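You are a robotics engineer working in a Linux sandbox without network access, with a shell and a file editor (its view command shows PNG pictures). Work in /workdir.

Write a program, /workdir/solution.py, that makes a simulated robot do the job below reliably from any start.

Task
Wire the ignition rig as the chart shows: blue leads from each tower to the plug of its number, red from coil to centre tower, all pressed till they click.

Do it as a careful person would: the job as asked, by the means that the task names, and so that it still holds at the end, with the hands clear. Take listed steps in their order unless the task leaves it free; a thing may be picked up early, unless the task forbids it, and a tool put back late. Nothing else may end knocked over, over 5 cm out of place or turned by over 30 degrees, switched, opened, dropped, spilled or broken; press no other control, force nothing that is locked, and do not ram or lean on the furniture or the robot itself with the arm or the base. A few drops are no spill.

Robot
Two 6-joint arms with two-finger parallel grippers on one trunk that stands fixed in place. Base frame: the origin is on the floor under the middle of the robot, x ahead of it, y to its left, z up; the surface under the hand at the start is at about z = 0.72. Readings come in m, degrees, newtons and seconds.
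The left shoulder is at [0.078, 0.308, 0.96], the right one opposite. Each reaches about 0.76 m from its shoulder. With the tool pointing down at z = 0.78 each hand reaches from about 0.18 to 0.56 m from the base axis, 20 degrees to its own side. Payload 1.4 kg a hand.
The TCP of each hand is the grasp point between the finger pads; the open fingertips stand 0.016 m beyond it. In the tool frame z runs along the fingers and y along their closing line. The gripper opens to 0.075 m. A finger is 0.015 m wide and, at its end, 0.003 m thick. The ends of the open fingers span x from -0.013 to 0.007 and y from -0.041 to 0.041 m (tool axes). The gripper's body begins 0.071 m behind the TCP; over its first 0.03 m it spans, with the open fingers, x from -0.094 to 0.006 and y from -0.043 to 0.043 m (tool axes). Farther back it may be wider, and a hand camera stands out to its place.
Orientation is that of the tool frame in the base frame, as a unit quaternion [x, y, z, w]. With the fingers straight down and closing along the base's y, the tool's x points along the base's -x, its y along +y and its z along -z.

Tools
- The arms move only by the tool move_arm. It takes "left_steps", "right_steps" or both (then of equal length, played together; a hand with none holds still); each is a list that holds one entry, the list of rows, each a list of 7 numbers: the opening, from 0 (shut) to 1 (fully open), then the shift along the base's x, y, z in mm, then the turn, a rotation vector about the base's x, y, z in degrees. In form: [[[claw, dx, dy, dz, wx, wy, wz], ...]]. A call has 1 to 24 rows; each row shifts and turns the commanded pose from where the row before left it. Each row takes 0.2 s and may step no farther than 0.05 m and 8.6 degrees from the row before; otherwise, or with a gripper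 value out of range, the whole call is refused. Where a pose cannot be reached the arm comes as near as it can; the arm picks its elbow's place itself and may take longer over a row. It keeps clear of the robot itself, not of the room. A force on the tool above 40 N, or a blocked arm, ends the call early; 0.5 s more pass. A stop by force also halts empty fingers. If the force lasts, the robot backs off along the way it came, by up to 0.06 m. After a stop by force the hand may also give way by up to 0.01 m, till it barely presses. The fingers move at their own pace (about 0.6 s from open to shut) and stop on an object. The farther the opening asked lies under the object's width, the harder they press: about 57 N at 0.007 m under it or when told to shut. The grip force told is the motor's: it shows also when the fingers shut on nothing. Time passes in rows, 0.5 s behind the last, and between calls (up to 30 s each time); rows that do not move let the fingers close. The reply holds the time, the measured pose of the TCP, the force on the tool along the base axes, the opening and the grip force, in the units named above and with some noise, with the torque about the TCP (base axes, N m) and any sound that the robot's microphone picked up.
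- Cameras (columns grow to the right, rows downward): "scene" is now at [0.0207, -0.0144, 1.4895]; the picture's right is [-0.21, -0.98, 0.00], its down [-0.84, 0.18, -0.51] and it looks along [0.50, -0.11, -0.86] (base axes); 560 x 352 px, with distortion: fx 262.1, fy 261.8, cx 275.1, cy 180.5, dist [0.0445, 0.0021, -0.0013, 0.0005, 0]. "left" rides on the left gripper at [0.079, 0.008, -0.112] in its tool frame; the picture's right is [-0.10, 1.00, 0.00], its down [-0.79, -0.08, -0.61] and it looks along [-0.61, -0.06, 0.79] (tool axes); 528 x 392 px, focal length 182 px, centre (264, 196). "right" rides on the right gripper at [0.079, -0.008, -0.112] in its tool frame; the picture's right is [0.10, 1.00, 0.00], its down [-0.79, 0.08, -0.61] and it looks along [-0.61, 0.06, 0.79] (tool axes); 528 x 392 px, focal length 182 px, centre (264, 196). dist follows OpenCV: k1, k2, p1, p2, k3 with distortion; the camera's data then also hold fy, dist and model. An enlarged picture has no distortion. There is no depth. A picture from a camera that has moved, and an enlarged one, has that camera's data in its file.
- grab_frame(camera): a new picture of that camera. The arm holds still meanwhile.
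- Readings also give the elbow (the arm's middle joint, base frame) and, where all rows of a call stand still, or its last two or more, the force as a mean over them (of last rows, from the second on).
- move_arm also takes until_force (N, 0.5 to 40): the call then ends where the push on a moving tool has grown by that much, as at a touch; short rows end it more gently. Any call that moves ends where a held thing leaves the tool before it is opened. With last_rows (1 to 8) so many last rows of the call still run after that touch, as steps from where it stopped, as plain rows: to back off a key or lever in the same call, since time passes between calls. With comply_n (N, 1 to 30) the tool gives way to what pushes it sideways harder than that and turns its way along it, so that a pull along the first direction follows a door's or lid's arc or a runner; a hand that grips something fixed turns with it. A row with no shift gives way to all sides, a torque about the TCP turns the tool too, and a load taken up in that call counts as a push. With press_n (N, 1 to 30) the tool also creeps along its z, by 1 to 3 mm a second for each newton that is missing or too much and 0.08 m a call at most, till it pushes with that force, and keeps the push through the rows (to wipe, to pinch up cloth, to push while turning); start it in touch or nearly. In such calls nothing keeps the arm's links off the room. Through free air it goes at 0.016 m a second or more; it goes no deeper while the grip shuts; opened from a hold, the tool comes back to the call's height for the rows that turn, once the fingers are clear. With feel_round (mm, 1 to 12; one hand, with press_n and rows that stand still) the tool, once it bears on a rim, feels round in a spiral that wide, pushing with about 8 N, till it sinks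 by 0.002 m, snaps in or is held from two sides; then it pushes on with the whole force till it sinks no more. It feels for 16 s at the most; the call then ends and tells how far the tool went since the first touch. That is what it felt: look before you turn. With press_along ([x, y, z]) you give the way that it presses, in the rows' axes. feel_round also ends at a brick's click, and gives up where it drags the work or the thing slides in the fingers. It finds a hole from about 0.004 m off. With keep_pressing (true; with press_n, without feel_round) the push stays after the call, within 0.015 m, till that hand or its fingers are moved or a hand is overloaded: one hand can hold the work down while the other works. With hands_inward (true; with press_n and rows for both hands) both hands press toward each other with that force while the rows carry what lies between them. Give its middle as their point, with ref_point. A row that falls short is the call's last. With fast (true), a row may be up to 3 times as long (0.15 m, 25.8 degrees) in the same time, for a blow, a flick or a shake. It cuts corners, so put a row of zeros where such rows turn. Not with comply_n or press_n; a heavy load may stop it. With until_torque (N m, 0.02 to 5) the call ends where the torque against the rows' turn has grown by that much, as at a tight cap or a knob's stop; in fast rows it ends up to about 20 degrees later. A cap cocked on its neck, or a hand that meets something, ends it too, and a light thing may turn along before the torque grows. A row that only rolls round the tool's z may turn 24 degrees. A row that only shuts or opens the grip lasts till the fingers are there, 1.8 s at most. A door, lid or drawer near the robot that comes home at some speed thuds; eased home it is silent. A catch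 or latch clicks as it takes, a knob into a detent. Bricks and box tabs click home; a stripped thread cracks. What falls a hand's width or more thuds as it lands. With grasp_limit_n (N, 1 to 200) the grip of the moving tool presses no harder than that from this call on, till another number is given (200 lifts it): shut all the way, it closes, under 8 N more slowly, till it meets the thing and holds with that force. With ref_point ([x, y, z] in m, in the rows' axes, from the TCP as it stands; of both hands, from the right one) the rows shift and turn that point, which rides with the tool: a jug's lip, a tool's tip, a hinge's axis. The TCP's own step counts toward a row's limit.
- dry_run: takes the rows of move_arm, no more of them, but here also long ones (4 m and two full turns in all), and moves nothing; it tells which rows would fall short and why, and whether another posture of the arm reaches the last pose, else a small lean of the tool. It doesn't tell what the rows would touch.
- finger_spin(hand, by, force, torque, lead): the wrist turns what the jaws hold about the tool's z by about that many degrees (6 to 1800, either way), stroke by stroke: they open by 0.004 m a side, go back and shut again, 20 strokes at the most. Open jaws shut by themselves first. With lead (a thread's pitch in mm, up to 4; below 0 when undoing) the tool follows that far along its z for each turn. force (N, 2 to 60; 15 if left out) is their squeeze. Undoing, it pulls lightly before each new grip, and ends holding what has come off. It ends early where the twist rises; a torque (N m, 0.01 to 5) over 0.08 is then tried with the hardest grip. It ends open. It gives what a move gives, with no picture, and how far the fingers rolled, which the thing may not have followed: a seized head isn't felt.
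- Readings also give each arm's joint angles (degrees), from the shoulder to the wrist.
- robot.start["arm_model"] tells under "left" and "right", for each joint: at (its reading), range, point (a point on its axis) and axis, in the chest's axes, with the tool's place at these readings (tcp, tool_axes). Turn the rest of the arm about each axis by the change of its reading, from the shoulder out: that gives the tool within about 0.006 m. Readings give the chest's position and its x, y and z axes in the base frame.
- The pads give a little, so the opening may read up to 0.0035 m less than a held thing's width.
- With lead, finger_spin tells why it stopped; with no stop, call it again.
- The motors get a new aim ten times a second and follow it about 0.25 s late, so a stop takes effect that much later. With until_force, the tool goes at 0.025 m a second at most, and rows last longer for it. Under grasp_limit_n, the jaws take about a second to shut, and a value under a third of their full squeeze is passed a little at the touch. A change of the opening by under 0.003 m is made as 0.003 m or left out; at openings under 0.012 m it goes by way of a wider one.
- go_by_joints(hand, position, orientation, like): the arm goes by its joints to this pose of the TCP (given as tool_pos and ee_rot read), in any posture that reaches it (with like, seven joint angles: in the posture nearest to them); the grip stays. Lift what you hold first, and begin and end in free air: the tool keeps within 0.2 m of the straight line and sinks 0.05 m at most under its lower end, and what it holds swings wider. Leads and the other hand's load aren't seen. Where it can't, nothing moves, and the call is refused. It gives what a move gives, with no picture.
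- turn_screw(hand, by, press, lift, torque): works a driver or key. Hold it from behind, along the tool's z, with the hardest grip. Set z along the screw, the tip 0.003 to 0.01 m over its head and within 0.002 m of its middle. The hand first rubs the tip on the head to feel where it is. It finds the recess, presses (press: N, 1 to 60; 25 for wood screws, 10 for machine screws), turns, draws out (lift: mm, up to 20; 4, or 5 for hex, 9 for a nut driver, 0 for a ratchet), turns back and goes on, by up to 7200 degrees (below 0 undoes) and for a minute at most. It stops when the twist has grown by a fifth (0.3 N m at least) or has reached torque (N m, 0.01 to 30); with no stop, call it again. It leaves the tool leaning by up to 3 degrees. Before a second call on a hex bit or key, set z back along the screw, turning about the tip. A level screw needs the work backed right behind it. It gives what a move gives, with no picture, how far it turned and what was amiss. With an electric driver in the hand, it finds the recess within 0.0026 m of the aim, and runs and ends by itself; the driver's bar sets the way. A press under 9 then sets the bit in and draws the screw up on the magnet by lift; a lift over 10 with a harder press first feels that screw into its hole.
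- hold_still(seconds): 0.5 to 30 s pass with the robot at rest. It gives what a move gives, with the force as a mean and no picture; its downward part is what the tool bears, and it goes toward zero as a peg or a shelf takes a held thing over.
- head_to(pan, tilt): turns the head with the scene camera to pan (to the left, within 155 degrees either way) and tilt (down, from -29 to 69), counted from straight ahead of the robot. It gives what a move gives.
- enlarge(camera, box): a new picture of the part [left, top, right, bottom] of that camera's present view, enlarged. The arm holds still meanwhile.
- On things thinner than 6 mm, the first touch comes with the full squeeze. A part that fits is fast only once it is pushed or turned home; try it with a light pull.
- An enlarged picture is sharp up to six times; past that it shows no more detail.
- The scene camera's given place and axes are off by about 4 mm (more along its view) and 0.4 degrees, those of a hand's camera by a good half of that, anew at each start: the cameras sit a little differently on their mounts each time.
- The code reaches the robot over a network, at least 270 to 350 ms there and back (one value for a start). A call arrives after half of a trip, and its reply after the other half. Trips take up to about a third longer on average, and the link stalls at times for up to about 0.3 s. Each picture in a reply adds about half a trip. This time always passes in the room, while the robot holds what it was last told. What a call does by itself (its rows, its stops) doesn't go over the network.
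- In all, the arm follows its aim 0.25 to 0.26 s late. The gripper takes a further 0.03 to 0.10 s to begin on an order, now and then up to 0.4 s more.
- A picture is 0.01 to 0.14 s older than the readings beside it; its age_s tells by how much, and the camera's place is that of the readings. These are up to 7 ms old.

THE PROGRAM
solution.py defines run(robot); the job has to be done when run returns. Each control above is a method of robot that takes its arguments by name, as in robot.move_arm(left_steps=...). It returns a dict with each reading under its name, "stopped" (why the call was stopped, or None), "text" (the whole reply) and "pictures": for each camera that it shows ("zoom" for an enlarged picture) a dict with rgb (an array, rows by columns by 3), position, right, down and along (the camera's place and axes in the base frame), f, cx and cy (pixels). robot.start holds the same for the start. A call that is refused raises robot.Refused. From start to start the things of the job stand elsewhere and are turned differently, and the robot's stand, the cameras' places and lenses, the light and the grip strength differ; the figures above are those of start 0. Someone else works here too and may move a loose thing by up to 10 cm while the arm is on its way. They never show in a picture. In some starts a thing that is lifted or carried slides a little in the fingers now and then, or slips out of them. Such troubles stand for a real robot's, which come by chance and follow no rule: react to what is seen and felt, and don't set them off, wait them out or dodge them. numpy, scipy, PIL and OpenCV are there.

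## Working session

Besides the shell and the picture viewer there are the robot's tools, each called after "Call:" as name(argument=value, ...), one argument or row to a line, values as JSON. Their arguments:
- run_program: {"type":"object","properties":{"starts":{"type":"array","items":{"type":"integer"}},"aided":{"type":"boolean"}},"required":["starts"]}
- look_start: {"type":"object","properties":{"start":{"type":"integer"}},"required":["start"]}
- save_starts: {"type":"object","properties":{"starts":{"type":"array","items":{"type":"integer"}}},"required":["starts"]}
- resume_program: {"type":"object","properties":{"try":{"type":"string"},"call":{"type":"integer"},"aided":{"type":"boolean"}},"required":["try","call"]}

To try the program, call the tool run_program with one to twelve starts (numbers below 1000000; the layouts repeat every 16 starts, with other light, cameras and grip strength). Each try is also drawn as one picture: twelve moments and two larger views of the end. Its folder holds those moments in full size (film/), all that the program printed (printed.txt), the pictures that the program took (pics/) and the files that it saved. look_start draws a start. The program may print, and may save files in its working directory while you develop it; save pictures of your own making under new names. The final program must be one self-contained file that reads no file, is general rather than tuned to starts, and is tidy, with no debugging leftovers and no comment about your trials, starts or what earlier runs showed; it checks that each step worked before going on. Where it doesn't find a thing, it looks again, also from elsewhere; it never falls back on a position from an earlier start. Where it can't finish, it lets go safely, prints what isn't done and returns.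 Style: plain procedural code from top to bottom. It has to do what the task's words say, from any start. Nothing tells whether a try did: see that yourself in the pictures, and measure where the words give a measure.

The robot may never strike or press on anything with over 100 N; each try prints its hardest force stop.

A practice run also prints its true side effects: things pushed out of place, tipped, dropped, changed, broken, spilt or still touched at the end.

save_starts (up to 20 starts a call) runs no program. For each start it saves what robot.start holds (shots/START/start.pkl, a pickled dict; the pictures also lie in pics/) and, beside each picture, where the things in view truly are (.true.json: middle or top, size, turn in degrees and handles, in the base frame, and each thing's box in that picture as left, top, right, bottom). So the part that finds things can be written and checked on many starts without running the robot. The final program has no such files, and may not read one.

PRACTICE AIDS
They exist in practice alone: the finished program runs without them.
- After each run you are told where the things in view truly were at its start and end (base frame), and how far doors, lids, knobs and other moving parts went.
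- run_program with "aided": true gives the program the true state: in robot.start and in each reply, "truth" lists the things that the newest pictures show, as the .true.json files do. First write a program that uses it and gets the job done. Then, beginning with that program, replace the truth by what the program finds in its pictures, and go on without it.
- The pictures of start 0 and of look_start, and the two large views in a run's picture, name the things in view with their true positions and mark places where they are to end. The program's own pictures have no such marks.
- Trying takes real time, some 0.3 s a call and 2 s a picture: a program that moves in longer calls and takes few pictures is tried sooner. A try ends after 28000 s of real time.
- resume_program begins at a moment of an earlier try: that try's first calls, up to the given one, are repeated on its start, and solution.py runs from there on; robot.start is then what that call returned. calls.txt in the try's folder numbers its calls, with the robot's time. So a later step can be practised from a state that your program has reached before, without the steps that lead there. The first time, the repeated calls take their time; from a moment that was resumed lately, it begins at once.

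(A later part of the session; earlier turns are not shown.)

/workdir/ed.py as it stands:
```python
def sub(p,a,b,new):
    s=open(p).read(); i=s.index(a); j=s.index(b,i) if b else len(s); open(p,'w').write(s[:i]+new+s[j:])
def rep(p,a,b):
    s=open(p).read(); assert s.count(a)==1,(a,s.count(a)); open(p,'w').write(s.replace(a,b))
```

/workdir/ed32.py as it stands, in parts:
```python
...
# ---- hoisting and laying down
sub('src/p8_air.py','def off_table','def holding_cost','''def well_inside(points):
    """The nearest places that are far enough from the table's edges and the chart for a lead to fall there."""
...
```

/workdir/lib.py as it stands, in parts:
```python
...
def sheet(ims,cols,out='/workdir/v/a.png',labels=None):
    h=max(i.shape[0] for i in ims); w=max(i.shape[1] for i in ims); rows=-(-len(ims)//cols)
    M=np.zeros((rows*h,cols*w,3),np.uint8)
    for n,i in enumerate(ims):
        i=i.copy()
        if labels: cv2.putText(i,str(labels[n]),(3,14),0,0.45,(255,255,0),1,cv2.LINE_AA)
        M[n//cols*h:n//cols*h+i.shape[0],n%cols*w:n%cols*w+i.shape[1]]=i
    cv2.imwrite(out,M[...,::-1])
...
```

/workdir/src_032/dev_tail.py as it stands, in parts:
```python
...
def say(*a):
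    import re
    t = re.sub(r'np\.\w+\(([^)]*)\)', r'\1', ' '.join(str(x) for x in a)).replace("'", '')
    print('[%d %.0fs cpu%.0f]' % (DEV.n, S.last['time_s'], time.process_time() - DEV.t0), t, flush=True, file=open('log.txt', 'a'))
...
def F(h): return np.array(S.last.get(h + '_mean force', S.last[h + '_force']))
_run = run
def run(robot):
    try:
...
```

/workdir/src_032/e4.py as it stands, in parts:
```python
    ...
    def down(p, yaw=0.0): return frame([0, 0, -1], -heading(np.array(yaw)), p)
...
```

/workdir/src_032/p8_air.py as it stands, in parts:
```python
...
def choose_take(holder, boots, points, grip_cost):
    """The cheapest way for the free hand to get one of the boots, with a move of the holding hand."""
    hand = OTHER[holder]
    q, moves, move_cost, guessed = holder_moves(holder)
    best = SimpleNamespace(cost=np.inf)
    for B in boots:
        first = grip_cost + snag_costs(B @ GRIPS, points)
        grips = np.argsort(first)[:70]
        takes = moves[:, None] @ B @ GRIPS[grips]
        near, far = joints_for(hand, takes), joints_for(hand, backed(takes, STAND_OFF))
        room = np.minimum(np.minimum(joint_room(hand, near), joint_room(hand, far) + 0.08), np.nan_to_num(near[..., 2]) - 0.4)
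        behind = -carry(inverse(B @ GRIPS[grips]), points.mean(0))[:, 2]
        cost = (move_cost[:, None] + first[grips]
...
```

Call:
run_program(
  starts=[0,1,2,3,4,5,7,9,10,12,13,14],
)

```text
start 0: the program crashed; ended at 266 s after 117 calls; force stops 0; side effects: blue lead b is still touched; blue lead is still touched; picture: runs/032_start0/film.png
truly, at the start (base frame, m): blue ignition lead middle [0.459, 0.083, 0.751]; black boot middle [0.393, 0.079, 0.731], turned -73.0 degrees; black boot middle [0.549, 0.088, 0.727], turned -96.0 degrees; blue ignition lead middle [0.484, 0.154, 0.73]; black boot middle [0.384, 0.166, 0.728], turned 104.0 degrees; black boot middle [0.573, 0.143, 0.728], turned 17.0 degrees; blue ignition lead middle [0.533, 0.12, 0.747]; black boot middle [0.404, 0.13, 0.738], turned -51.0 degrees; black boot middle [0.674, 0.146, 0.73], turned 87.0 degrees; blue ignition lead middle [0.564, -0.359, 0.736]; black boot middle [0.403, -0.362, 0.728], turned -56.0 degrees; black boot middle [0.687, -0.31, 0.728], turned 87.0 degrees; blue ignition lead middle [0.527, -0.369, 0.736]; black boot middle [0.468, -0.448, 0.729], turned -61.0 degrees; black boot middle [0.587, -0.297, 0.729], turned 138.0 degrees; blue ignition lead middle [0.534, -0.38, 0.732]
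truly, at the end (base frame, m): blue ignition lead middle [0.459, 0.083, 0.751]; black boot middle [0.393, 0.079, 0.731], turned -73.0 degrees; black boot middle [0.549, 0.088, 0.727], turned -96.0 degrees; blue ignition lead middle [0.484, 0.154, 0.73]; black boot middle [0.384, 0.166, 0.728], turned 104.0 degrees; black boot middle [0.573, 0.143, 0.728], turned 17.0 degrees; blue ignition lead middle [0.533, 0.12, 0.747]; black boot middle [0.404, 0.13, 0.738], turned -51.0 degrees; black boot middle [0.674, 0.146, 0.73], turned 87.0 degrees; blue ignition lead middle [0.563, -0.358, 0.734]; black boot middle [0.402, -0.361, 0.728], turned -58.0 degrees; black boot middle [0.687, -0.309, 0.729], turned 85.0 degrees; blue ignition lead middle [0.463, -0.352, 0.733]; black boot middle [0.383, -0.407, 0.729], turned -77.0 degrees; black boot middle [0.548, -0.303, 0.728], turned -67.0 degrees; blue ignition lead middle [0.524, 0.022, 1.181]
Traceback (most recent call last):
  File "solution.py", line 2491, in run
    else: _run(robot)
          ~~~~^^^^^^^
  File "solution.py", line 2430, in run
    wire_all()
    ~~~~~~~~^^
  File "solution.py", line 2420, in wire_all
    if not wire(names, colour):
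           ~~~~^^^^^^^^^^^^^^^
  File "solution.py", line 2376, in wire
    trouble = "lost" if tool(holder)[2, 3] < 1.15 and not raise_lead(holder) else take_boot(holder, plan)
                                                                                  ~~~~~~~~~^^^^^^^^^^^^^^
  File "solution.py", line 1860, in take_boot
    if take.cost > (6.0 if take.guessed else 4.0) + 0.8 * attempt:
                           ^^^^^^^^^^^^
AttributeError: 'types.SimpleNamespace' object has no attribute 'guessed'

start 1: the program crashed; ended at 1329 s after 690 calls; force stops 1, the hardest at 43 N; side effects: blue lead b is still touched; picture: runs/032_start1/film.png
truly, at the start (base frame, m): blue ignition lead middle [0.426, 0.066, 0.738]; black boot middle [0.273, 0.055, 0.746], turned -90.0 degrees; black boot middle [0.579, 0.055, 0.746], turned 90.0 degrees; blue ignition lead middle [0.515, 0.145, 0.74]; black boot middle [0.364, 0.112, 0.728], turned -160.0 degrees; black boot middle [0.633, 0.112, 0.728], turned 65.0 degrees; blue ignition lead middle [0.483, 0.061, 0.731]; black boot middle [0.387, 0.044, 0.729], turned -121.0 degrees; black boot middle [0.53, 0.014, 0.73], turned 45.0 degrees; blue ignition lead middle [0.496, -0.284, 0.725]; black boot middle [0.353, -0.352, 0.728], turned 9.0 degrees; black boot middle [0.601, -0.253, 0.728], turned -84.0 degrees; blue ignition lead middle [0.427, -0.456, 0.734]; black boot middle [0.309, -0.43, 0.728], turned -61.0 degrees; blue ignition lead middle [0.395, -0.35, 0.729]; black boot middle [0.253, -0.434, 0.728], turned -49.0 degrees
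truly, at the end (base frame, m): blue ignition lead middle [0.391, 0.007, 1.181]; black boot middle [0.383, 0.025, 1.029], turned -29.0 degrees; black boot middle [0.428, -0.064, 1.306], turned 175.0 degrees; blue ignition lead middle [0.363, -0.231, 0.837]; black boot middle [0.375, -0.259, 0.792], turned 179.0 degrees; black boot middle [0.334, -0.158, 0.829], turned 136.0 degrees; blue ignition lead middle [0.313, -0.063, 0.826]; black boot middle [0.371, -0.006, 0.792], turned 41.0 degrees; black boot middle [0.332, -0.111, 0.828], turned 90.0 degrees; blue ignition lead middle [0.496, -0.284, 0.725]; black boot middle [0.353, -0.352, 0.728], turned 10.0 degrees; black boot middle [0.601, -0.253, 0.728], turned -89.0 degrees; blue ignition lead middle [0.424, -0.281, 0.813]; black boot middle [0.452, -0.259, 0.792], turned -159.0 degrees; black boot middle [0.409, -0.159, 0.828], turned 163.0 degrees; blue ignition lead middle [0.395, -0.35, 0.729]
Traceback (most recent call last):
  File "solution.py", line 2491, in run
    else: _run(robot)
          ~~~~^^^^^^^
  File "solution.py", line 2430, in run
    wire_all()
    ~~~~~~~~^^
  File "solution.py", line 2420, in wire_all
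    if not wire(names, colour):
           ~~~~^^^^^^^^^^^^^^^
  File "solution.py", line 2376, in wire
    trouble = "lost" if tool(holder)[2, 3] < 1.15 and not raise_lead(holder) else take_boot(holder, plan)
                                                                                  ~~~~~~~~~^^^^^^^^^^^^^^
  File "solution.py", line 1860, in take_boot
    if take.cost > (6.0 if take.guessed else 4.0) + 0.8 * attempt:
                           ^^^^^^^^^^^^
AttributeError: 'types.SimpleNamespace' object has no attribute 'guessed'

start 2: the program crashed; ended at 1291 s after 675 calls; force stops 1, the hardest at 40 N; side effects: blue lead b is still touched; picture: runs/032_start2/film.png
truly, at the start (base frame, m): blue ignition lead middle [0.44, 0.124, 0.744]; black boot middle [0.4, 0.114, 0.728], turned -177.0 degrees; black boot middle [0.554, 0.135, 0.728], turned -127.0 degrees; blue ignition lead middle [0.586, 0.158, 0.744]; black boot middle [0.423, 0.156, 0.74], turned -79.0 degrees; black boot middle [0.714, 0.188, 0.729], turned 78.0 degrees; blue ignition lead middle [0.505, 0.244, 0.726]; black boot middle [0.399, 0.197, 0.728], turned 132.0 degrees; black boot middle [0.65, 0.249, 0.728], turned -87.0 degrees; blue ignition lead middle [0.497, -0.323, 0.74]; black boot middle [0.402, -0.3, 0.728], turned 23.0 degrees; blue ignition lead middle [0.399, -0.328, 0.74]; black boot middle [0.342, -0.38, 0.728], turned 135.0 degrees; black boot middle [0.536, -0.32, 0.728], turned 149.0 degrees; blue ignition lead middle [0.391, -0.339, 0.727]; black boot middle [0.273, -0.384, 0.738], turned 112.0 degrees
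truly, at the end (base frame, m): blue ignition lead middle [0.446, -0.186, 0.811]; black boot middle [0.459, -0.11, 0.829], turned 162.0 degrees; black boot middle [0.5, -0.209, 0.792], turned 177.0 degrees; blue ignition lead middle [0.482, -0.062, 1.155]; black boot middle [0.485, -0.06, 0.992], turned 132.0 degrees; black boot middle [0.485, -0.094, 1.282], turned 38.0 degrees; blue ignition lead middle [0.505, 0.244, 0.726]; black boot middle [0.399, 0.197, 0.728], turned 132.0 degrees; black boot middle [0.65, 0.249, 0.728], turned -87.0 degrees; blue ignition lead middle [0.445, -0.207, 0.814]; black boot middle [0.427, -0.208, 0.792], turned -160.0 degrees; black boot middle [0.389, -0.11, 0.828], turned 179.0 degrees; blue ignition lead middle [0.519, -0.419, 0.717]; black boot middle [0.448, -0.434, 0.725], turned 28.0 degrees; black boot middle [0.57, -0.314, 0.733], turned -48.0 degrees; black boot middle [0.417, -0.422, 0.725], turned -156.0 degrees
Traceback (most recent call last):
  File "solution.py", line 2491, in run
    else: _run(robot)
          ~~~~^^^^^^^
  File "solution.py", line 2430, in run
    wire_all()
    ~~~~~~~~^^
  File "solution.py", line 2420, in wire_all
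    if not wire(names, colour):
           ~~~~^^^^^^^^^^^^^^^
  File "solution.py", line 2376, in wire
    trouble = "lost" if tool(holder)[2, 3] < 1.15 and not raise_lead(holder) else take_boot(holder, plan)
                                                                                  ~~~~~~~~~^^^^^^^^^^^^^^
  File "solution.py", line 1860, in take_boot
    if take.cost > (6.0 if take.guessed else 4.0) + 0.8 * attempt:
                           ^^^^^^^^^^^^
AttributeError: 'types.SimpleNamespace' object has no attribute 'guessed'

start 3: the program crashed; ended at 684 s after 357 calls; force stops 0; side effects: blue lead a is still touched; picture: runs/032_start3/film.png
truly, at the start (base frame, m): blue ignition lead middle [0.494, 0.113, 0.735]; black boot middle [0.358, 0.077, 0.728], turned -146.0 degrees; black boot middle [0.63, 0.076, 0.74], turned 24.0 degrees; blue ignition lead middle [0.407, 0.159, 0.735]; black boot middle [0.32, 0.146, 0.728], turned 58.0 degrees; black boot middle [0.507, 0.142, 0.728], turned 76.0 degrees; blue ignition lead middle [0.624, 0.065, 0.733]; black boot middle [0.586, -0.01, 0.727], turned 163.0 degrees; black boot middle [0.687, 0.193, 0.728], turned -89.0 degrees; blue ignition lead middle [0.452, -0.287, 0.727]; black boot middle [0.374, -0.286, 0.74], turned 90.0 degrees; black boot middle [0.546, -0.244, 0.729], turned -26.0 degrees; blue ignition lead middle [0.375, -0.345, 0.742]; black boot middle [0.312, -0.446, 0.729], turned 169.0 degrees; black boot middle [0.5, -0.321, 0.728], turned 164.0 degrees; blue ignition lead middle [0.302, -0.437, 0.733]
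truly, at the end (base frame, m): blue ignition lead middle [0.494, 0.113, 0.735]; black boot middle [0.358, 0.077, 0.728], turned -146.0 degrees; black boot middle [0.63, 0.076, 0.74], turned 24.0 degrees; blue ignition lead middle [0.407, 0.159, 0.735]; black boot middle [0.32, 0.146, 0.728], turned 58.0 degrees; black boot middle [0.507, 0.142, 0.728], turned 76.0 degrees; blue ignition lead middle [0.624, 0.065, 0.733]; black boot middle [0.586, -0.01, 0.727], turned 163.0 degrees; black boot middle [0.687, 0.193, 0.728], turned -89.0 degrees; blue ignition lead middle [0.452, -0.287, 0.728]; black boot middle [0.374, -0.286, 0.74], turned 90.0 degrees; black boot middle [0.546, -0.244, 0.729], turned -22.0 degrees; blue ignition lead middle [0.52, 0.064, 1.186]; black boot middle [0.445, 0.09, 1.276], turned -103.0 degrees; black boot middle [0.525, 0.046, 1.043], turned -74.0 degrees; blue ignition lead middle [0.491, -0.197, 0.808]
Traceback (most recent call last):
  File "solution.py", line 2491, in run
    else: _run(robot)
          ~~~~^^^^^^^
  File "solution.py", line 2430, in run
    wire_all()
    ~~~~~~~~^^
  File "solution.py", line 2420, in wire_all
    if not wire(names, colour):
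           ~~~~^^^^^^^^^^^^^^^
  File "solution.py", line 2376, in wire
    trouble = "lost" if tool(holder)[2, 3] < 1.15 and not raise_lead(holder) else take_boot(holder, plan)
                                                                                  ~~~~~~~~~^^^^^^^^^^^^^^
  File "solution.py", line 1860, in take_boot
    if take.cost > (6.0 if take.guessed else 4.0) + 0.8 * attempt:
                           ^^^^^^^^^^^^
AttributeError: 'types.SimpleNamespace' object has no attribute 'guessed'

start 4: the program crashed; ended at 849 s after 461 calls; force stops 1, the hardest at 50 N; side effects: blue lead b is still touched; picture: runs/032_start4/film.png
truly, at the start (base frame, m): blue ignition lead middle [0.286, 0.362, 0.736]; black boot middle [0.238, 0.328, 0.728], turned 99.0 degrees; black boot middle [0.324, 0.452, 0.728], turned -143.0 degrees; blue ignition lead middle [0.456, 0.395, 0.752]; black boot middle [0.347, 0.394, 0.728], turned 42.0 degrees; black boot middle [0.442, 0.382, 0.732], turned 32.0 degrees; blue ignition lead middle [0.256, 0.479, 0.727]; black boot middle [0.19, 0.334, 0.73], turned -44.0 degrees; black boot middle [0.316, 0.621, 0.735], turned -23.0 degrees; blue ignition lead middle [0.613, 0.167, 0.725]; black boot middle [0.53, 0.028, 0.729], turned 121.0 degrees; black boot middle [0.65, 0.277, 0.728], turned -23.0 degrees; blue ignition lead middle [0.581, 0.093, 0.726]; black boot middle [0.551, -0.015, 0.728], turned -169.0 degrees; black boot middle [0.617, 0.225, 0.729], turned -120.0 degrees; blue ignition lead middle [0.675, 0.017, 0.718]
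truly, at the end (base frame, m): blue ignition lead middle [0.286, 0.362, 0.736]; black boot middle [0.238, 0.328, 0.728], turned 99.0 degrees; black boot middle [0.324, 0.452, 0.728], turned -143.0 degrees; blue ignition lead middle [0.554, 0.208, 0.815]; black boot middle [0.537, 0.17, 0.792], turned -132.0 degrees; black boot middle [0.441, 0.22, 0.83], turned -69.0 degrees; blue ignition lead middle [0.256, 0.479, 0.727]; black boot middle [0.19, 0.334, 0.73], turned -44.0 degrees; black boot middle [0.316, 0.621, 0.735], turned -23.0 degrees; blue ignition lead middle [0.613, 0.167, 0.725]; black boot middle [0.53, 0.028, 0.729], turned 121.0 degrees; black boot middle [0.65, 0.277, 0.728], turned -23.0 degrees; blue ignition lead middle [0.581, 0.093, 0.726]; black boot middle [0.551, -0.015, 0.728], turned -169.0 degrees; black boot middle [0.617, 0.225, 0.729], turned -120.0 degrees; blue ignition lead middle [0.244, -0.117, 1.091]
Traceback (most recent call last):
  File "solution.py", line 2491, in run
    else: _run(robot)
          ~~~~^^^^^^^
  File "solution.py", line 2430, in run
    wire_all()
    ~~~~~~~~^^
  File "solution.py", line 2420, in wire_all
    if not wire(names, colour):
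           ~~~~^^^^^^^^^^^^^^^
  File "solution.py", line 2376, in wire
    trouble = "lost" if tool(holder)[2, 3] < 1.15 and not raise_lead(holder) else take_boot(holder, plan)
                                                                                  ~~~~~~~~~^^^^^^^^^^^^^^
  File "solution.py", line 1860, in take_boot
    if take.cost > (6.0 if take.guessed else 4.0) + 0.8 * attempt:
                           ^^^^^^^^^^^^
AttributeError: 'types.SimpleNamespace' object has no attribute 'guessed'

start 5: the program crashed; ended at 1027 s after 536 calls; force stops 0; side effects: blue lead b is still touched; picture: runs/032_start5/film.png
truly, at the start (base frame, m): blue ignition lead middle [0.487, 0.116, 0.731]; black boot middle [0.4, 0.11, 0.731], turned -59.0 degrees; black boot middle [0.563, 0.138, 0.727], turned -66.0 degrees; blue ignition lead middle [0.442, 0.215, 0.738]; black boot middle [0.399, 0.155, 0.728], turned 167.0 degrees; black boot middle [0.55, 0.188, 0.728], turned 103.0 degrees; blue ignition lead middle [0.552, 0.24, 0.724]; black boot middle [0.384, 0.237, 0.728], turned -38.0 degrees; black boot middle [0.686, 0.276, 0.727], turned -101.0 degrees; blue ignition lead middle [0.601, -0.274, 0.725]; black boot middle [0.592, -0.146, 0.728], turned -18.0 degrees; black boot middle [0.612, -0.396, 0.728], turned 173.0 degrees; blue ignition lead middle [0.485, -0.301, 0.731]; black boot middle [0.39, -0.261, 0.73], turned 135.0 degrees; black boot middle [0.632, -0.307, 0.746], turned 92.0 degrees; blue ignition lead middle [0.454, -0.296, 0.731]
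truly, at the end (base frame, m): blue ignition lead middle [0.491, -0.021, 1.174]; black boot middle [0.511, -0.025, 1.086], turned 26.0 degrees; black boot middle [0.463, -0.041, 1.273], turned 61.0 degrees; blue ignition lead middle [0.442, 0.215, 0.738]; black boot middle [0.399, 0.155, 0.728], turned 167.0 degrees; black boot middle [0.55, 0.188, 0.728], turned 103.0 degrees; blue ignition lead middle [0.552, 0.24, 0.724]; black boot middle [0.384, 0.237, 0.728], turned -38.0 degrees; black boot middle [0.686, 0.276, 0.727], turned -101.0 degrees; blue ignition lead middle [0.523, -0.145, 0.781]; black boot middle [0.505, -0.206, 0.792], turned -128.0 degrees; black boot middle [0.467, -0.098, 0.828], turned -50.0 degrees; blue ignition lead middle [0.391, -0.2, 0.794]; black boot middle [0.431, -0.206, 0.792], turned -129.0 degrees; black boot middle [0.387, -0.11, 0.828], turned 171.0 degrees; blue ignition lead middle [0.455, -0.293, 0.728]
Traceback (most recent call last):
  File "solution.py", line 2491, in run
    else: _run(robot)
          ~~~~^^^^^^^
  File "solution.py", line 2430, in run
    wire_all()
    ~~~~~~~~^^
  File "solution.py", line 2420, in wire_all
    if not wire(names, colour):
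           ~~~~^^^^^^^^^^^^^^^
  File "solution.py", line 2376, in wire
    trouble = "lost" if tool(holder)[2, 3] < 1.15 and not raise_lead(holder) else take_boot(holder, plan)
                                                                                  ~~~~~~~~~^^^^^^^^^^^^^^
  File "solution.py", line 1860, in take_boot
    if take.cost > (6.0 if take.guessed else 4.0) + 0.8 * attempt:
                           ^^^^^^^^^^^^
AttributeError: 'types.SimpleNamespace' object has no attribute 'guessed'

start 7: the program crashed; ended at 422 s after 194 calls; force stops 0; side effects: blue lead b is still touched; blue lead is still touched; picture: runs/032_start7/film.png
truly, at the start (base frame, m): blue ignition lead middle [0.576, 0.05, 0.737]; black boot middle [0.46, 0.062, 0.728], turned 83.0 degrees; black boot middle [0.615, 0.093, 0.727], turned -31.0 degrees; blue ignition lead middle [0.625, 0.091, 0.736]; black boot middle [0.462, 0.102, 0.728], turned -63.0 degrees; black boot middle [0.736, 0.104, 0.73], turned 161.0 degrees; blue ignition lead middle [0.614, 0.15, 0.744]; black boot middle [0.453, 0.158, 0.74], turned -82.0 degrees; black boot middle [0.724, 0.173, 0.73], turned 100.0 degrees; blue ignition lead middle [0.56, -0.311, 0.725]; black boot middle [0.441, -0.352, 0.728], turned 100.0 degrees; black boot middle [0.702, -0.269, 0.728], turned -129.0 degrees; blue ignition lead middle [0.441, -0.382, 0.748]; black boot middle [0.293, -0.322, 0.72], turned 121.0 degrees; black boot middle [0.549, -0.442, 0.737], turned 114.0 degrees; blue ignition lead middle [0.616, -0.386, 0.736]
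truly, at the end (base frame, m): blue ignition lead middle [0.576, 0.047, 0.737]; black boot middle [0.46, 0.062, 0.729], turned 82.0 degrees; black boot middle [0.616, 0.092, 0.728], turned -46.0 degrees; blue ignition lead middle [0.625, 0.091, 0.736]; black boot middle [0.462, 0.102, 0.728], turned -63.0 degrees; black boot middle [0.736, 0.104, 0.73], turned 161.0 degrees; blue ignition lead middle [0.493, -0.01, 1.14]; black boot middle [0.509, 0.014, 0.981], turned -65.0 degrees; black boot middle [0.476, -0.002, 1.264], turned -169.0 degrees; blue ignition lead middle [0.56, -0.311, 0.725]; black boot middle [0.441, -0.352, 0.728], turned 100.0 degrees; black boot middle [0.702, -0.269, 0.728], turned -129.0 degrees; blue ignition lead middle [0.689, 0.128, 0.739]; black boot middle [0.603, 0.031, 0.74], turned 4.0 degrees; black boot middle [0.663, 0.212, 0.745], turned -1.0 degrees; blue ignition lead middle [0.616, -0.386, 0.736]
Traceback (most recent call last):
  File "solution.py", line 2491, in run
    else: _run(robot)
          ~~~~^^^^^^^
  File "solution.py", line 2430, in run
    wire_all()
    ~~~~~~~~^^
  File "solution.py", line 2420, in wire_all
    if not wire(names, colour):
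           ~~~~^^^^^^^^^^^^^^^
  File "solution.py", line 2376, in wire
    trouble = "lost" if tool(holder)[2, 3] < 1.15 and not raise_lead(holder) else take_boot(holder, plan)
                                                                                  ~~~~~~~~~^^^^^^^^^^^^^^
  File "solution.py", line 1860, in take_boot
    if take.cost > (6.0 if take.guessed else 4.0) + 0.8 * attempt:
                           ^^^^^^^^^^^^
AttributeError: 'types.SimpleNamespace' object has no attribute 'guessed'

start 9: the program crashed; ended at 1263 s after 676 calls; force stops 0; side effects: blue lead is still touched; picture: runs/032_start9/film.png
truly, at the start (base frame, m): blue ignition lead middle [0.554, 0.066, 0.746]; black boot middle [0.548, 0.212, 0.736], turned -166.0 degrees; black boot middle [0.587, 0.04, 0.733], turned -79.0 degrees; blue ignition lead middle [0.574, 0.177, 0.733]; black boot middle [0.414, 0.201, 0.727], turned -69.0 degrees; black boot middle [0.689, 0.203, 0.728], turned 109.0 degrees; blue ignition lead middle [0.488, 0.25, 0.727]; black boot middle [0.383, 0.286, 0.728], turned 121.0 degrees; black boot middle [0.561, 0.276, 0.728], turned 44.0 degrees; blue ignition lead middle [0.509, -0.249, 0.754]; black boot middle [0.398, -0.249, 0.728], turned 51.0 degrees; blue ignition lead middle [0.469, -0.254, 0.735]; black boot middle [0.388, -0.293, 0.728], turned 133.0 degrees; black boot middle [0.595, -0.194, 0.728], turned 153.0 degrees; blue ignition lead middle [0.591, -0.265, 0.736]; black boot middle [0.459, -0.263, 0.728], turned 37.0 degrees
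truly, at the end (base frame, m): blue ignition lead middle [0.377, -0.176, 0.81]; black boot middle [0.389, -0.06, 0.828], turned -178.0 degrees; black boot middle [0.425, -0.159, 0.792], turned 180.0 degrees; blue ignition lead middle [0.439, 0.065, 0.833]; black boot middle [0.424, 0.095, 0.792], turned 10.0 degrees; black boot middle [0.387, -0.005, 0.829], turned 15.0 degrees; blue ignition lead middle [0.479, 0.003, 1.149]; black boot middle [0.492, -0.017, 1.023], turned -39.0 degrees; black boot middle [0.438, -0.027, 1.225], turned -38.0 degrees; blue ignition lead middle [0.491, -0.15, 0.813]; black boot middle [0.466, -0.058, 0.829], turned -136.0 degrees; black boot middle [0.505, -0.156, 0.792], turned -127.0 degrees; blue ignition lead middle [0.385, -0.005, 0.802]; black boot middle [0.379, -0.09, 0.782], turned -18.0 degrees; black boot middle [0.35, 0.123, 0.769], turned 55.0 degrees; blue ignition lead middle [0.591, -0.264, 0.736]
Traceback (most recent call last):
  File "solution.py", line 2491, in run
    else: _run(robot)
          ~~~~^^^^^^^
  File "solution.py", line 2430, in run
    wire_all()
    ~~~~~~~~^^
  File "solution.py", line 2420, in wire_all
    if not wire(names, colour):
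           ~~~~^^^^^^^^^^^^^^^
  File "solution.py", line 2376, in wire
    trouble = "lost" if tool(holder)[2, 3] < 1.15 and not raise_lead(holder) else take_boot(holder, plan)
                                                                                  ~~~~~~~~~^^^^^^^^^^^^^^
  File "solution.py", line 1860, in take_boot
    if take.cost > (6.0 if take.guessed else 4.0) + 0.8 * attempt:
                           ^^^^^^^^^^^^
AttributeError: 'types.SimpleNamespace' object has no attribute 'guessed'

start 10: the program crashed; ended at 453 s after 191 calls; force stops 2, the hardest at 50 N; side effects: blue lead b is still touched; blue lead a is still touched; blue lead is still touched; picture: runs/032_start10/film.png
truly, at the start (base frame, m): blue ignition lead middle [0.32, -0.003, 0.752]; black boot middle [0.249, -0.127, 0.735], turned -156.0 degrees; black boot middle [0.381, 0.104, 0.728], turned -37.0 degrees; blue ignition lead middle [0.505, 0.118, 0.738]; black boot middle [0.358, 0.11, 0.728], turned -155.0 degrees; black boot middle [0.629, 0.096, 0.728], turned -149.0 degrees; blue ignition lead middle [0.457, -0.029, 0.754]; black boot middle [0.37, 0.051, 0.735], turned -142.0 degrees; black boot middle [0.566, -0.105, 0.728], turned -133.0 degrees; blue ignition lead middle [0.535, -0.311, 0.741]; black boot middle [0.493, -0.417, 0.728], turned 149.0 degrees; black boot middle [0.586, -0.18, 0.729], turned 103.0 degrees; blue ignition lead middle [0.492, -0.342, 0.743]; black boot middle [0.373, -0.406, 0.736], turned -104.0 degrees; black boot middle [0.606, -0.252, 0.728], turned -106.0 degrees; blue ignition lead middle [0.499, -0.355, 0.743]
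truly, at the end (base frame, m): blue ignition lead middle [0.357, 0.049, 0.76]; black boot middle [0.402, -0.079, 0.743], turned -26.0 degrees; black boot middle [0.355, 0.174, 0.731], turned 164.0 degrees; blue ignition lead middle [0.505, 0.118, 0.738]; black boot middle [0.358, 0.11, 0.728], turned -156.0 degrees; black boot middle [0.629, 0.096, 0.728], turned -148.0 degrees; blue ignition lead middle [0.425, 0.08, 0.736]; black boot middle [0.36, 0.15, 0.737], turned -163.0 degrees; black boot middle [0.548, 0.054, 0.742], turned -95.0 degrees; blue ignition lead middle [0.311, -0.083, 1.315]; black boot middle [0.207, -0.134, 1.276], turned -147.0 degrees; black boot middle [0.415, 0.037, 1.346], turned -39.0 degrees; blue ignition lead middle [0.492, -0.342, 0.744]; black boot middle [0.373, -0.406, 0.736], turned -102.0 degrees; blue ignition lead middle [0.499, -0.355, 0.743]; black boot middle [0.404, -0.362, 0.728], turned 70.0 degrees
Traceback (most recent call last):
  File "solution.py", line 2491, in run
    else: _run(robot)
          ~~~~^^^^^^^
  File "solution.py", line 2430, in run
    wire_all()
    ~~~~~~~~^^
  File "solution.py", line 2420, in wire_all
    if not wire(names, colour):
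           ~~~~^^^^^^^^^^^^^^^
  File "solution.py", line 2376, in wire
    trouble = "lost" if tool(holder)[2, 3] < 1.15 and not raise_lead(holder) else take_boot(holder, plan)
                                                                                  ~~~~~~~~~^^^^^^^^^^^^^^
  File "solution.py", line 1860, in take_boot
    if take.cost > (6.0 if take.guessed else 4.0) + 0.8 * attempt:
                           ^^^^^^^^^^^^
AttributeError: 'types.SimpleNamespace' object has no attribute 'guessed'

start 12: the program crashed; ended at 1516 s after 764 calls; force stops 1, the hardest at 43 N; side effects: blue lead is still touched; picture: runs/032_start12/film.png
truly, at the start (base frame, m): blue ignition lead middle [0.437, -0.049, 0.736]; black boot middle [0.279, -0.036, 0.731], turned 101.0 degrees; black boot middle [0.6, -0.038, 0.73], turned 83.0 degrees; blue ignition lead middle [0.569, -0.081, 0.765]; black boot middle [0.579, 0.042, 0.736], turned -14.0 degrees; black boot middle [0.634, -0.125, 0.728], turned -9.0 degrees; blue ignition lead middle [0.571, 0.231, 0.728]; black boot middle [0.413, 0.2, 0.728], turned 12.0 degrees; black boot middle [0.686, 0.204, 0.728], turned 66.0 degrees; blue ignition lead middle [0.499, -0.3, 0.749]; black boot middle [0.451, -0.252, 0.73], turned -89.0 degrees; black boot middle [0.49, -0.395, 0.729], turned -91.0 degrees; blue ignition lead middle [0.554, -0.342, 0.734]; black boot middle [0.438, -0.404, 0.729], turned -124.0 degrees; black boot middle [0.688, -0.376, 0.729], turned -14.0 degrees; blue ignition lead middle [0.555, -0.379, 0.73]
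truly, at the end (base frame, m): blue ignition lead middle [0.437, -0.049, 0.736]; black boot middle [0.279, -0.036, 0.731], turned 101.0 degrees; black boot middle [0.6, -0.038, 0.73], turned 83.0 degrees; blue ignition lead middle [0.57, -0.081, 0.765]; black boot middle [0.58, 0.042, 0.736], turned -17.0 degrees; black boot middle [0.634, -0.125, 0.729], turned -9.0 degrees; blue ignition lead middle [0.455, 0.064, 1.13]; black boot middle [0.426, 0.08, 0.978], turned -150.0 degrees; black boot middle [0.511, 0.019, 1.183], turned -134.0 degrees; blue ignition lead middle [0.558, -0.166, 0.8]; black boot middle [0.468, -0.106, 0.828], turned -112.0 degrees; black boot middle [0.506, -0.205, 0.793], turned -116.0 degrees; blue ignition lead middle [0.388, -0.008, 0.825]; black boot middle [0.384, -0.056, 0.828], turned 41.0 degrees; black boot middle [0.42, 0.033, 0.792], turned 133.0 degrees; blue ignition lead middle [0.43, -0.184, 0.79]
Traceback (most recent call last):
  File "solution.py", line 2491, in run
    else: _run(robot)
          ~~~~^^^^^^^
  File "solution.py", line 2430, in run
    wire_all()
    ~~~~~~~~^^
  File "solution.py", line 2420, in wire_all
    if not wire(names, colour):
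           ~~~~^^^^^^^^^^^^^^^
  File "solution.py", line 2376, in wire
    trouble = "lost" if tool(holder)[2, 3] < 1.15 and not raise_lead(holder) else take_boot(holder, plan)
                                                                                  ~~~~~~~~~^^^^^^^^^^^^^^
  File "solution.py", line 1860, in take_boot
    if take.cost > (6.0 if take.guessed else 4.0) + 0.8 * attempt:
                           ^^^^^^^^^^^^
AttributeError: 'types.SimpleNamespace' object has no attribute 'guessed'

start 13: the program crashed; ended at 753 s after 343 calls; force stops 0; side effects: blue lead b is still touched; picture: runs/032_start13/film.png
truly, at the start (base frame, m): blue ignition lead middle [0.27, 0.013, 0.739]; black boot middle [0.284, -0.043, 0.727], turned 162.0 degrees; black boot middle [0.377, 0.111, 0.738], turned 150.0 degrees; blue ignition lead middle [0.507, 0.117, 0.731]; black boot middle [0.403, 0.059, 0.728], turned -175.0 degrees; black boot middle [0.562, 0.138, 0.729], turned 51.0 degrees; blue ignition lead middle [0.578, 0.131, 0.737]; black boot middle [0.413, 0.141, 0.728], turned 125.0 degrees; black boot middle [0.69, 0.146, 0.728], turned -44.0 degrees; blue ignition lead middle [0.493, -0.317, 0.726]; black boot middle [0.433, -0.385, 0.728], turned 97.0 degrees; black boot middle [0.578, -0.37, 0.728], turned -128.0 degrees; blue ignition lead middle [0.355, -0.248, 0.763]; black boot middle [0.279, -0.129, 0.74], turned 29.0 degrees; black boot middle [0.348, -0.366, 0.736], turned -29.0 degrees; blue ignition lead middle [0.419, -0.407, 0.725]
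truly, at the end (base frame, m): blue ignition lead middle [0.27, 0.013, 0.739]; black boot middle [0.284, -0.043, 0.727], turned 162.0 degrees; black boot middle [0.377, 0.111, 0.738], turned 150.0 degrees; blue ignition lead middle [0.507, 0.117, 0.731]; black boot middle [0.403, 0.059, 0.728], turned -175.0 degrees; black boot middle [0.562, 0.138, 0.729], turned 51.0 degrees; blue ignition lead middle [0.578, 0.131, 0.737]; black boot middle [0.413, 0.141, 0.728], turned 125.0 degrees; blue ignition lead middle [0.549, -0.204, 0.838]; black boot middle [0.468, -0.152, 0.828], turned -87.0 degrees; black boot middle [0.506, -0.256, 0.792], turned -127.0 degrees; blue ignition lead middle [0.361, -0.249, 0.763]; black boot middle [0.273, -0.134, 0.737], turned 42.0 degrees; black boot middle [0.401, -0.37, 0.73], turned -30.0 degrees; blue ignition lead middle [0.456, -0.038, 1.188]; black boot middle [0.463, -0.019, 1.086], turned -177.0 degrees
Traceback (most recent call last):
  File "solution.py", line 2491, in run
    else: _run(robot)
          ~~~~^^^^^^^
  File "solution.py", line 2430, in run
    wire_all()
    ~~~~~~~~^^
  File "solution.py", line 2420, in wire_all
    if not wire(names, colour):
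           ~~~~^^^^^^^^^^^^^^^
  File "solution.py", line 2376, in wire
    trouble = "lost" if tool(holder)[2, 3] < 1.15 and not raise_lead(holder) else take_boot(holder, plan)
                                                                                  ~~~~~~~~~^^^^^^^^^^^^^^
  File "solution.py", line 1860, in take_boot
    if take.cost > (6.0 if take.guessed else 4.0) + 0.8 * attempt:
                           ^^^^^^^^^^^^
AttributeError: 'types.SimpleNamespace' object has no attribute 'guessed'

start 14: the program crashed; ended at 700 s after 351 calls; force stops 0; side effects: blue lead b is still touched; picture: runs/032_start14/film.png
truly, at the start (base frame, m): blue ignition lead middle [0.46, 0.132, 0.726]; black boot middle [0.364, 0.116, 0.728], turned 126.0 degrees; black boot middle [0.514, 0.146, 0.728], turned -14.0 degrees; blue ignition lead middle [0.505, 0.169, 0.74]; black boot middle [0.459, 0.083, 0.734], turned 168.0 degrees; black boot middle [0.562, 0.099, 0.745], turned 41.0 degrees; blue ignition lead middle [0.593, 0.04, 0.731]; black boot middle [0.548, 0.044, 0.729], turned -109.0 degrees; black boot middle [0.578, -0.05, 0.728], turned 131.0 degrees; blue ignition lead middle [0.386, -0.396, 0.724]; black boot middle [0.52, -0.406, 0.728], turned -131.0 degrees; black boot middle [0.297, -0.342, 0.741], turned 34.0 degrees; blue ignition lead middle [0.567, -0.273, 0.749]; black boot middle [0.495, -0.25, 0.73], turned -91.0 degrees; black boot middle [0.657, -0.393, 0.729], turned -53.0 degrees; blue ignition lead middle [0.506, -0.285, 0.737]
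truly, at the end (base frame, m): blue ignition lead middle [0.478, 0.159, 0.726]; black boot middle [0.38, 0.129, 0.729], turned 134.0 degrees; black boot middle [0.532, 0.182, 0.728], turned 2.0 degrees; blue ignition lead middle [0.294, -0.021, 1.276]; black boot middle [0.294, -0.04, 1.152], turned -156.0 degrees; black boot middle [0.316, -0.114, 1.335], turned 78.0 degrees; blue ignition lead middle [0.474, -0.169, 0.785]; black boot middle [0.455, -0.206, 0.792], turned -127.0 degrees; black boot middle [0.418, -0.102, 0.828], turned -85.0 degrees; blue ignition lead middle [0.386, -0.396, 0.724]; black boot middle [0.52, -0.406, 0.728], turned -131.0 degrees; black boot middle [0.297, -0.342, 0.741], turned 34.0 degrees; blue ignition lead middle [0.47, 0.246, 0.736]; black boot middle [0.435, 0.238, 0.737], turned 81.0 degrees; black boot middle [0.546, 0.13, 0.731], turned 6.0 degrees; blue ignition lead middle [0.506, -0.285, 0.737]
Traceback (most recent call last):
  File "solution.py", line 2491, in run
    else: _run(robot)
          ~~~~^^^^^^^
  File "solution.py", line 2430, in run
    wire_all()
    ~~~~~~~~^^
  File "solution.py", line 2420, in wire_all
    if not wire(names, colour):
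           ~~~~^^^^^^^^^^^^^^^
  File "solution.py", line 2376, in wire
    trouble = "lost" if tool(holder)[2, 3] < 1.15 and not raise_lead(holder) else take_boot(holder, plan)
                                                                                  ~~~~~~~~~^^^^^^^^^^^^^^
  File "solution.py", line 1860, in take_boot
    if take.cost > (6.0 if take.guessed else 4.0) + 0.8 * attempt:
                           ^^^^^^^^^^^^
AttributeError: 'types.SimpleNamespace' object has no attribute 'guessed'
```

```bash
cd /workdir && python3 - <<'E'
from ed import *
rep('src/p8_air.py','best = SimpleNamespace(cost=np.inf)','best = SimpleNamespace(cost=np.inf, guessed=False)')
rep('src/dev_tail.py','_run = run\n','''_wire = wire
def wire(names, colour):
    import traceback
    for _ in range(4):
        try: return _wire(names, colour)
        except Enough: raise
        except Exception: say('CRASH', traceback.format_exc()[-900:])
    return False
_run = run
''')
E
cat > lg3.sh <<'E'
#!/bin/bash
r=$1; shift
for s in "$@"; do echo -n "== $s:"; ./lg.sh $r $s | grep -E 'take cost|\] seat|ENTER|eased|regrip|take (None|tang|lost|no)|closed|JOB|\] pick|lay down|STOP|retrace|EMPTY|pop|lost|CRASH|leant|thud|caught|gone|\] press|TIME' | sed -E 's/^\[([0-9]+) ([0-9]+)s\] (JOB|pick|seat [lr]|STOP|take tang|take no|regrip|CRASH|lost)/ @\1 \3/; s/^\[([0-9]+) ([0-9]+)s\]//; s/left/L/g; s/right/R/g; s/take cost /t/; s/ False \[[^]]*\]//; s/ True \[[^]]*\]/g/; s/False/F/g; s/True/T/g; s/eased (.).*/e\1/; s/\.0([,}])/\1/g; s/\. / /g; s/take None/OK/; s/closed 0.0(09|10|11).*//; s/ENTER /E/; s/JOB \(\(?(tower|coil) ?(.).*/JOB\2/; s/pick \[[^]]*\]/pick/; s/: the force on the tool passed its limit at//; s/ \(the read.*//; s/, blue//; s/lay down.*/lay/; s/press [a-z]+ [0-9a-z]* ?([0-9.]+)$/p\1/;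 s/ cost / /; s/\{L: ([-0-9]+), R: ([-0-9]+)\}/\1,\2/; s/\[ ?([-0-9]+) [^]]*\.\]$/l\1/; s/seated \[.*/u/; s/tower /T/; s/plug /P/; s/seat ([LR]) /\1/' | tr -d '\n'; echo; done
E
chmod +x lg3.sh; ./lg3.sh 032 0 1 2 3 4 5 7 9 10 12 13 14
```

```text
== 0: @52 JOB1 @71 pick (R) t3.6  OK tinf
== 1: @54 JOB1 @76 pick (R) t1.5 closed 0.01 OK t2.5g t0.2  OK @149 RP1 -100,-70 2.3 l-19 ET e[ p0.4 @185 LT1 -100,-70 2.2 l-39 ET e[ p1.0 @227 JOB2 @253 pick (L) t6.4 t0.0  OK t2.6g t1.4  OK @318 LT2 -140,130 2.1 l-48 ET e[ ET e[ p1.0 @373 RP2 -140,130 1.4 l-18 EF seat failed T)] @387 RP2 -140,-90 5.4 l-8 ET easedg l-1 @419 JOB5 @438 pick (L) t4.2g t0.7  OK t4.0g t4.2  OK @520 LT5 170,130 5.4 l-84 ET e[ p5.3 @564 STOP  43 N p3.8 @590 RP5 170,130 1.6 l1 ET easedg l-6 @624 JOB6 @647 pick (L) t0.5  OK tinf
== 2: @56 JOB1 @76 pick (R) @86 take tangled lay @115 pick (L) t0.0  OK t3.5g t0.8  OK @182 LT1 -50,50 1.2 l-32 ET e[ p0.6 top gone [0.22 0.33 0.37] seat failed T)] t1.3  OK @281 RP1 -90,-80 5.0 l-0 ET e[ p0.3 @318 STOP  40 N @322 LT1 -90,-80 5.0 l-30 ET e[ p0.7 @365 JOB2 @389 pick (R) t0.6  OK t1.7 closed 0.0 t2.9 closed 0.0 t3.9g t2.2  OK @527 RP2 -100,-70 2.4 l-22 ET e[ p1.1 @563 LT2 -100,-70 2.2 l-50 ET e[ p0.6 @611 JOB5 @635 pick (L) t0.7  OK tinf
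== 3: @52 JOB1 @72 pick (R) t1.1 closed 0.0154 t1.5  OK t0.5  OK @171 LT1 -60,40 2.3 l-41 ET easedg l-2 @190 RP1 -60,0 2.2 l32 EF seat failed T)] @248 RP1 -60,90 7.1 l44 ET e[ p0.8 @288 JOB2 @309 pick (R) t0.0  OK t2.8g tinf
== 4: @49 JOB1 @76 pick None @97 pick (L) t6.0 t0.0  OK t7.2g t0.0  OK @178 RP1 20,-40 1.3 l-46 ET easedg l-13 @197 LT1 20,-40 0.7 l-9 ET e[ p0.2 @235 JOB2 @259 pick (L) t1.9  OK t2.4 {the L forearm leant on something, up to 13 N: } {the L forearm leant on something, up to 10 N: } {the L forearm leant on something, up to 10 N: } {the L forearm leant on something, up to 10 N: } {the L forearm leant on something, up to 10 N: } {the L forearm leant on something, up to 10 N: }  OK @333 LP2 0,-60 3.6 l34 @335 STOP : the arm was blocked seat failed T), array([-2., 3., -1.])] @337 RP2 0,-30 7.6 l-59 @370 STOP  50 N EF seat failed T), array([ 2., -8., 0.])] @378 RP2 0,-60 10.8 l-48 EF seat failed T), array([-5., -2., 9.])] @459 regrip [R] tinf
== 5: @52 JOB1 @71 pick (R) t5.2g t0.4  OK t4.1 t2.5  OK @165 RP1 10,-40 2.9 l-64 ET e[ p1.1 @221 LT1 10,-40 1.1 l28 ET e[ p1.0 @269 JOB2 @293 pick (L) t6.0g t1.3  OK t1.2  OK @366 LT2 -100,-60 2.6 l-60 ET e[ p1.0 @416 RP2 -100,-40 1.8 l9 ET e[ p0.2 p0.1 @480 JOB5 @501 pick (L) t0.4  OK tinf
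== 7: @52 JOB1 @73 pick (R) t3.9g t0.9 closed 0.01 OK @120 take tangled lay @148 pick (L) t1.4  OK tinf
== 9: @49 JOB1 @67 pick (R) @77 take tangled lay @104 pick (R) t0.8  OK t1.0  OK @174 RP1 -40,-40 2.0 l-47 ET e[ p1.0 @210 LT1 -40,-40 1.4 l-44 ET easedg l1 @236 JOB2 @261 pick (L) t1.6  OK t0.5  OK @322 LT2 -90,-90 3.1 l13 ET e[ p0.4 @393 RP2 -90,-90 2.4 l-41 ET e[ p0.9 @433 JOB5 @458 pick (L) t1.5  OK t2.6g t2.0  OK @531 LP5 70,100 3.4 l53 ET e[ p3.3 @571 RT5 70,100 2.4 l51 ET e[ p0.7 p0.2 @642 JOB6 @665 pick (L) tinf
== 10: @52 JOB1 @75 pick (L) @84 take tangled lay @111 pick (R) t2.2  OK t4.3g t4.5 @183 STOP  50 N @186 STOP  49 N tinf
== 12: @55 JOB1 @77 pick (R) @86 take tangled lay @119 pick (R) t3.3  OK t2.4 closed 0.0243 t3.3  OK @220 RP1 -60,-30 3.3 l-53 ET e[ p0.8 @257 LT1 -60,-30 2.3 l-47 ET e[ p1.0 @295 JOB2 @317 pick (R) @328 take tangled lay @357 pick (L) t3.6  OK t0.0  OK @428 RP2 -110,-50 3.0 l-59 ET e[ p1.5 @468 LT2 -110,-50 1.6 l-17 ET e[ p0.3 @514 JOB5 @537 pick (L) t0.0  OK t2.0g t0.2  OK @614 LP5 -140,130 0.9 l-5 ET easedg l-3 @633 RT5 -140,130 0.8 l9 ET easedg l-1 @659 JOB6 @681 pick (L) t4.3g t10.0g t4.3g t10.0g t5.0g t13.7g t107.0 t106.6 @757 STOP  43 N tinf
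== 13: @47 JOB1 @68 pick (R) t4.7g t2.5g t0.2  OK t0.5  OK @151 RP1 0,-30 1.7 l-40 ET e[ p0.6 @191 LT1 0,-30 1.2 l40 ET easedg l7 @218 JOB2 @237 pick (R) t5.3g t1.7  OK t10.9g t11.2 t9.1 t9.8 t11.0 t9.1 t11.4 tinf
== 14: @49 JOB1 @71 pick (R) t1.4  OK @111 take tangled lay @136 STOP : the force on the tool changed by as much as was asked; the commanded @138 pick (L) t0.7  OK t3.8g t1.6  OK @215 LT1 10,-40 1.8 l48 ET e[ p2.0 @251 RP1 10,-40 1.0 l12 ET e[ p0.1 @290 JOB2 @310 pick (L) t1.7  OK tinf
```

```bash
cd /workdir && sed -i 's/s\/eased (.).\*\/e\\1\/;/s\/ *eased (.).*\/e\\1\/;/' lg3.sh && python3 - <<'E'
s=open('/workdir/lg3.sh').read()
s=s.replace("s/ False \\[[^]]*\\]//; s/ True \\[[^]]*\\]/g/;","s/ *eased (.).*/e\\1/; s/seat failed (.)[a-z]* (.).*/FAIL\\1\\2/; s/\\{the (.)[a-z]* ([a-z ]*) leant on something, up to ([0-9]+).*/lean\\1\\3/; s/: the force on the tool changed.*/ touch/; s/ False \\[[^]]*\\]//; s/ True \\[[^]]*\\]/g/;")
open('/workdir/lg3.sh','w').write(s)
E
for s in 0 1 2 3 5 7 9 13 14; do echo "== $s"; grep -v way runs/032_start$s/log.txt | tail -5 | cut -c1-100 | sed -E 's/ cpu[0-9]*//' | tr '\n' '|'; echo; done; cat t47.py
```

```text
== 0
[117 265s]    boot -0.06 0|[117 265s]    boot -0.06 0|[117 265s]    boot -0.16 0|[117 265s] scan [] [294] |[117 265s] take cost inf|
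== 1
[690 1328s]    boot 0.08 0|[690 1328s]    boot -0.06 0|[690 1328s]    boot 0.01 0|[690 1328s] scan [] [300, 18, 42] |[690 1328s] take cost inf|
== 2
[675 1289s]    boot -0.10 0|[675 1289s]    boot -0.05 0|[675 1289s]    boot -0.07 0|[675 1289s] scan [] [288] |[675 1289s] take cost inf|
== 3
[357 683s]    boot -0.12 0|[357 683s]    boot -0.07 0|[357 683s]    boot -0.01 0|[357 683s] scan [] [282] |[357 683s] take cost inf|
== 5
[536 1025s]    boot 0.05 0|[536 1025s]    boot 0.23 0|[536 1025s]    boot -0.11 0|[536 1025s] scan [] [270, 90] |[536 1025s] take cost inf|
== 7
[194 420s]    boot 0.06 0|[194 420s]    boot 0.03 0|[194 420s]    boot 0.16 0|[194 420s] scan [] [216] |[194 420s] take cost inf|
== 9
[676 1262s]    boot 0.06 0|[676 1262s]    boot -0.06 0|[676 1262s]    boot -0.06 0|[676 1262s] scan [] [204, 54, 66, 42] |[676 1262s] take cost inf|
== 13
[343 752s]    boot 0.03 0|[343 752s]    boot 0.07 0|[343 752s]    boot 0.01 0|[343 752s] scan [] [186, 36] |[343 752s] take cost inf|
== 14
[351 699s]    boot 0.00 0|[351 699s]    boot -0.04 0|[351 699s]    boot 0.01 0|[351 699s] scan [] [300, 54] |[351 699s] take cost inf|
from lib import *
ims=[];lab=[]
for a in sys.argv[1:]:
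    r,s,n=a.split(':')
    V,holder,colour=kept(f'runs/{r}_start{s}/keep_{int(n):04d}_air.pkl')
    for v in V:
        h,w=v.rgb.shape[:2]; k=min(400/w,300/h)
        ims.append((255*(cv2.resize(v.rgb,None,fx=k,fy=k,interpolation=cv2.INTER_AREA)/255.)**0.7).astype(np.uint8)); lab.append(a+v.camera)
    while len(ims)%4: ims.append(np.zeros((9,9,3),np.uint8)); lab.append('')
sheet(ims,4,labels=lab)
```

```bash
cd /workdir && python3 - <<'E'
s=open('t47.py').read().replace("k=min(400/w,300/h)","k=min(330/w,240/h)").replace("sheet(ims,4,","sheet(ims,8 if len(ims)>20 else 4,")
s=s.replace("k=min(330/w,240/h)","k=min(400/w,300/h) if len(sys.argv)<7 else min(250/w,240/h)")
open('t47.py','w').write(s)
E
python3 t47.py 032:0:117 032:1:690 032:2:675 032:3:357 032:5:536; for a in 0 1 2 3 5; do grep -v way runs/032_start$a/log.txt | tac | sed -n '3,/take\|pick\|grip/p' | tac | grep boot | awk '{printf "%s/%s ",$5,$6}'; echo; done
```

```text
0.28/0 0.28/0 0.22/0 0.17/0 0.23/0 0.39/50 0.11/0 0.41/49 -0.06/0 0.03/0 -0.00/0 -0.10/0 -0.06/0 -0.06/0 -0.16/0 
0.25/0 0.28/0 0.03/0 0.13/0 0.20/0 0.20/0 0.08/0 0.11/0 0.08/0 -0.06/0 0.01/0 
0.24/0 0.10/0 0.14/0 0.09/0 0.05/0 0.16/0 0.08/0 0.09/0 0.04/0 -0.10/0 -0.05/0 -0.07/0 
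0.16/0 0.20/0 0.11/0 0.22/0 0.04/0 0.03/0 0.15/0 0.10/0 -0.09/0 -0.02/0 -0.08/0 0.00/0 -0.05/0 -0.12/0 -0.07/0 -0.01/0 
0.66/3 0.08/0 0.04/0 0.07/0 0.13/0 0.07/0 0.05/0 0.23/0 -0.11/0 
```

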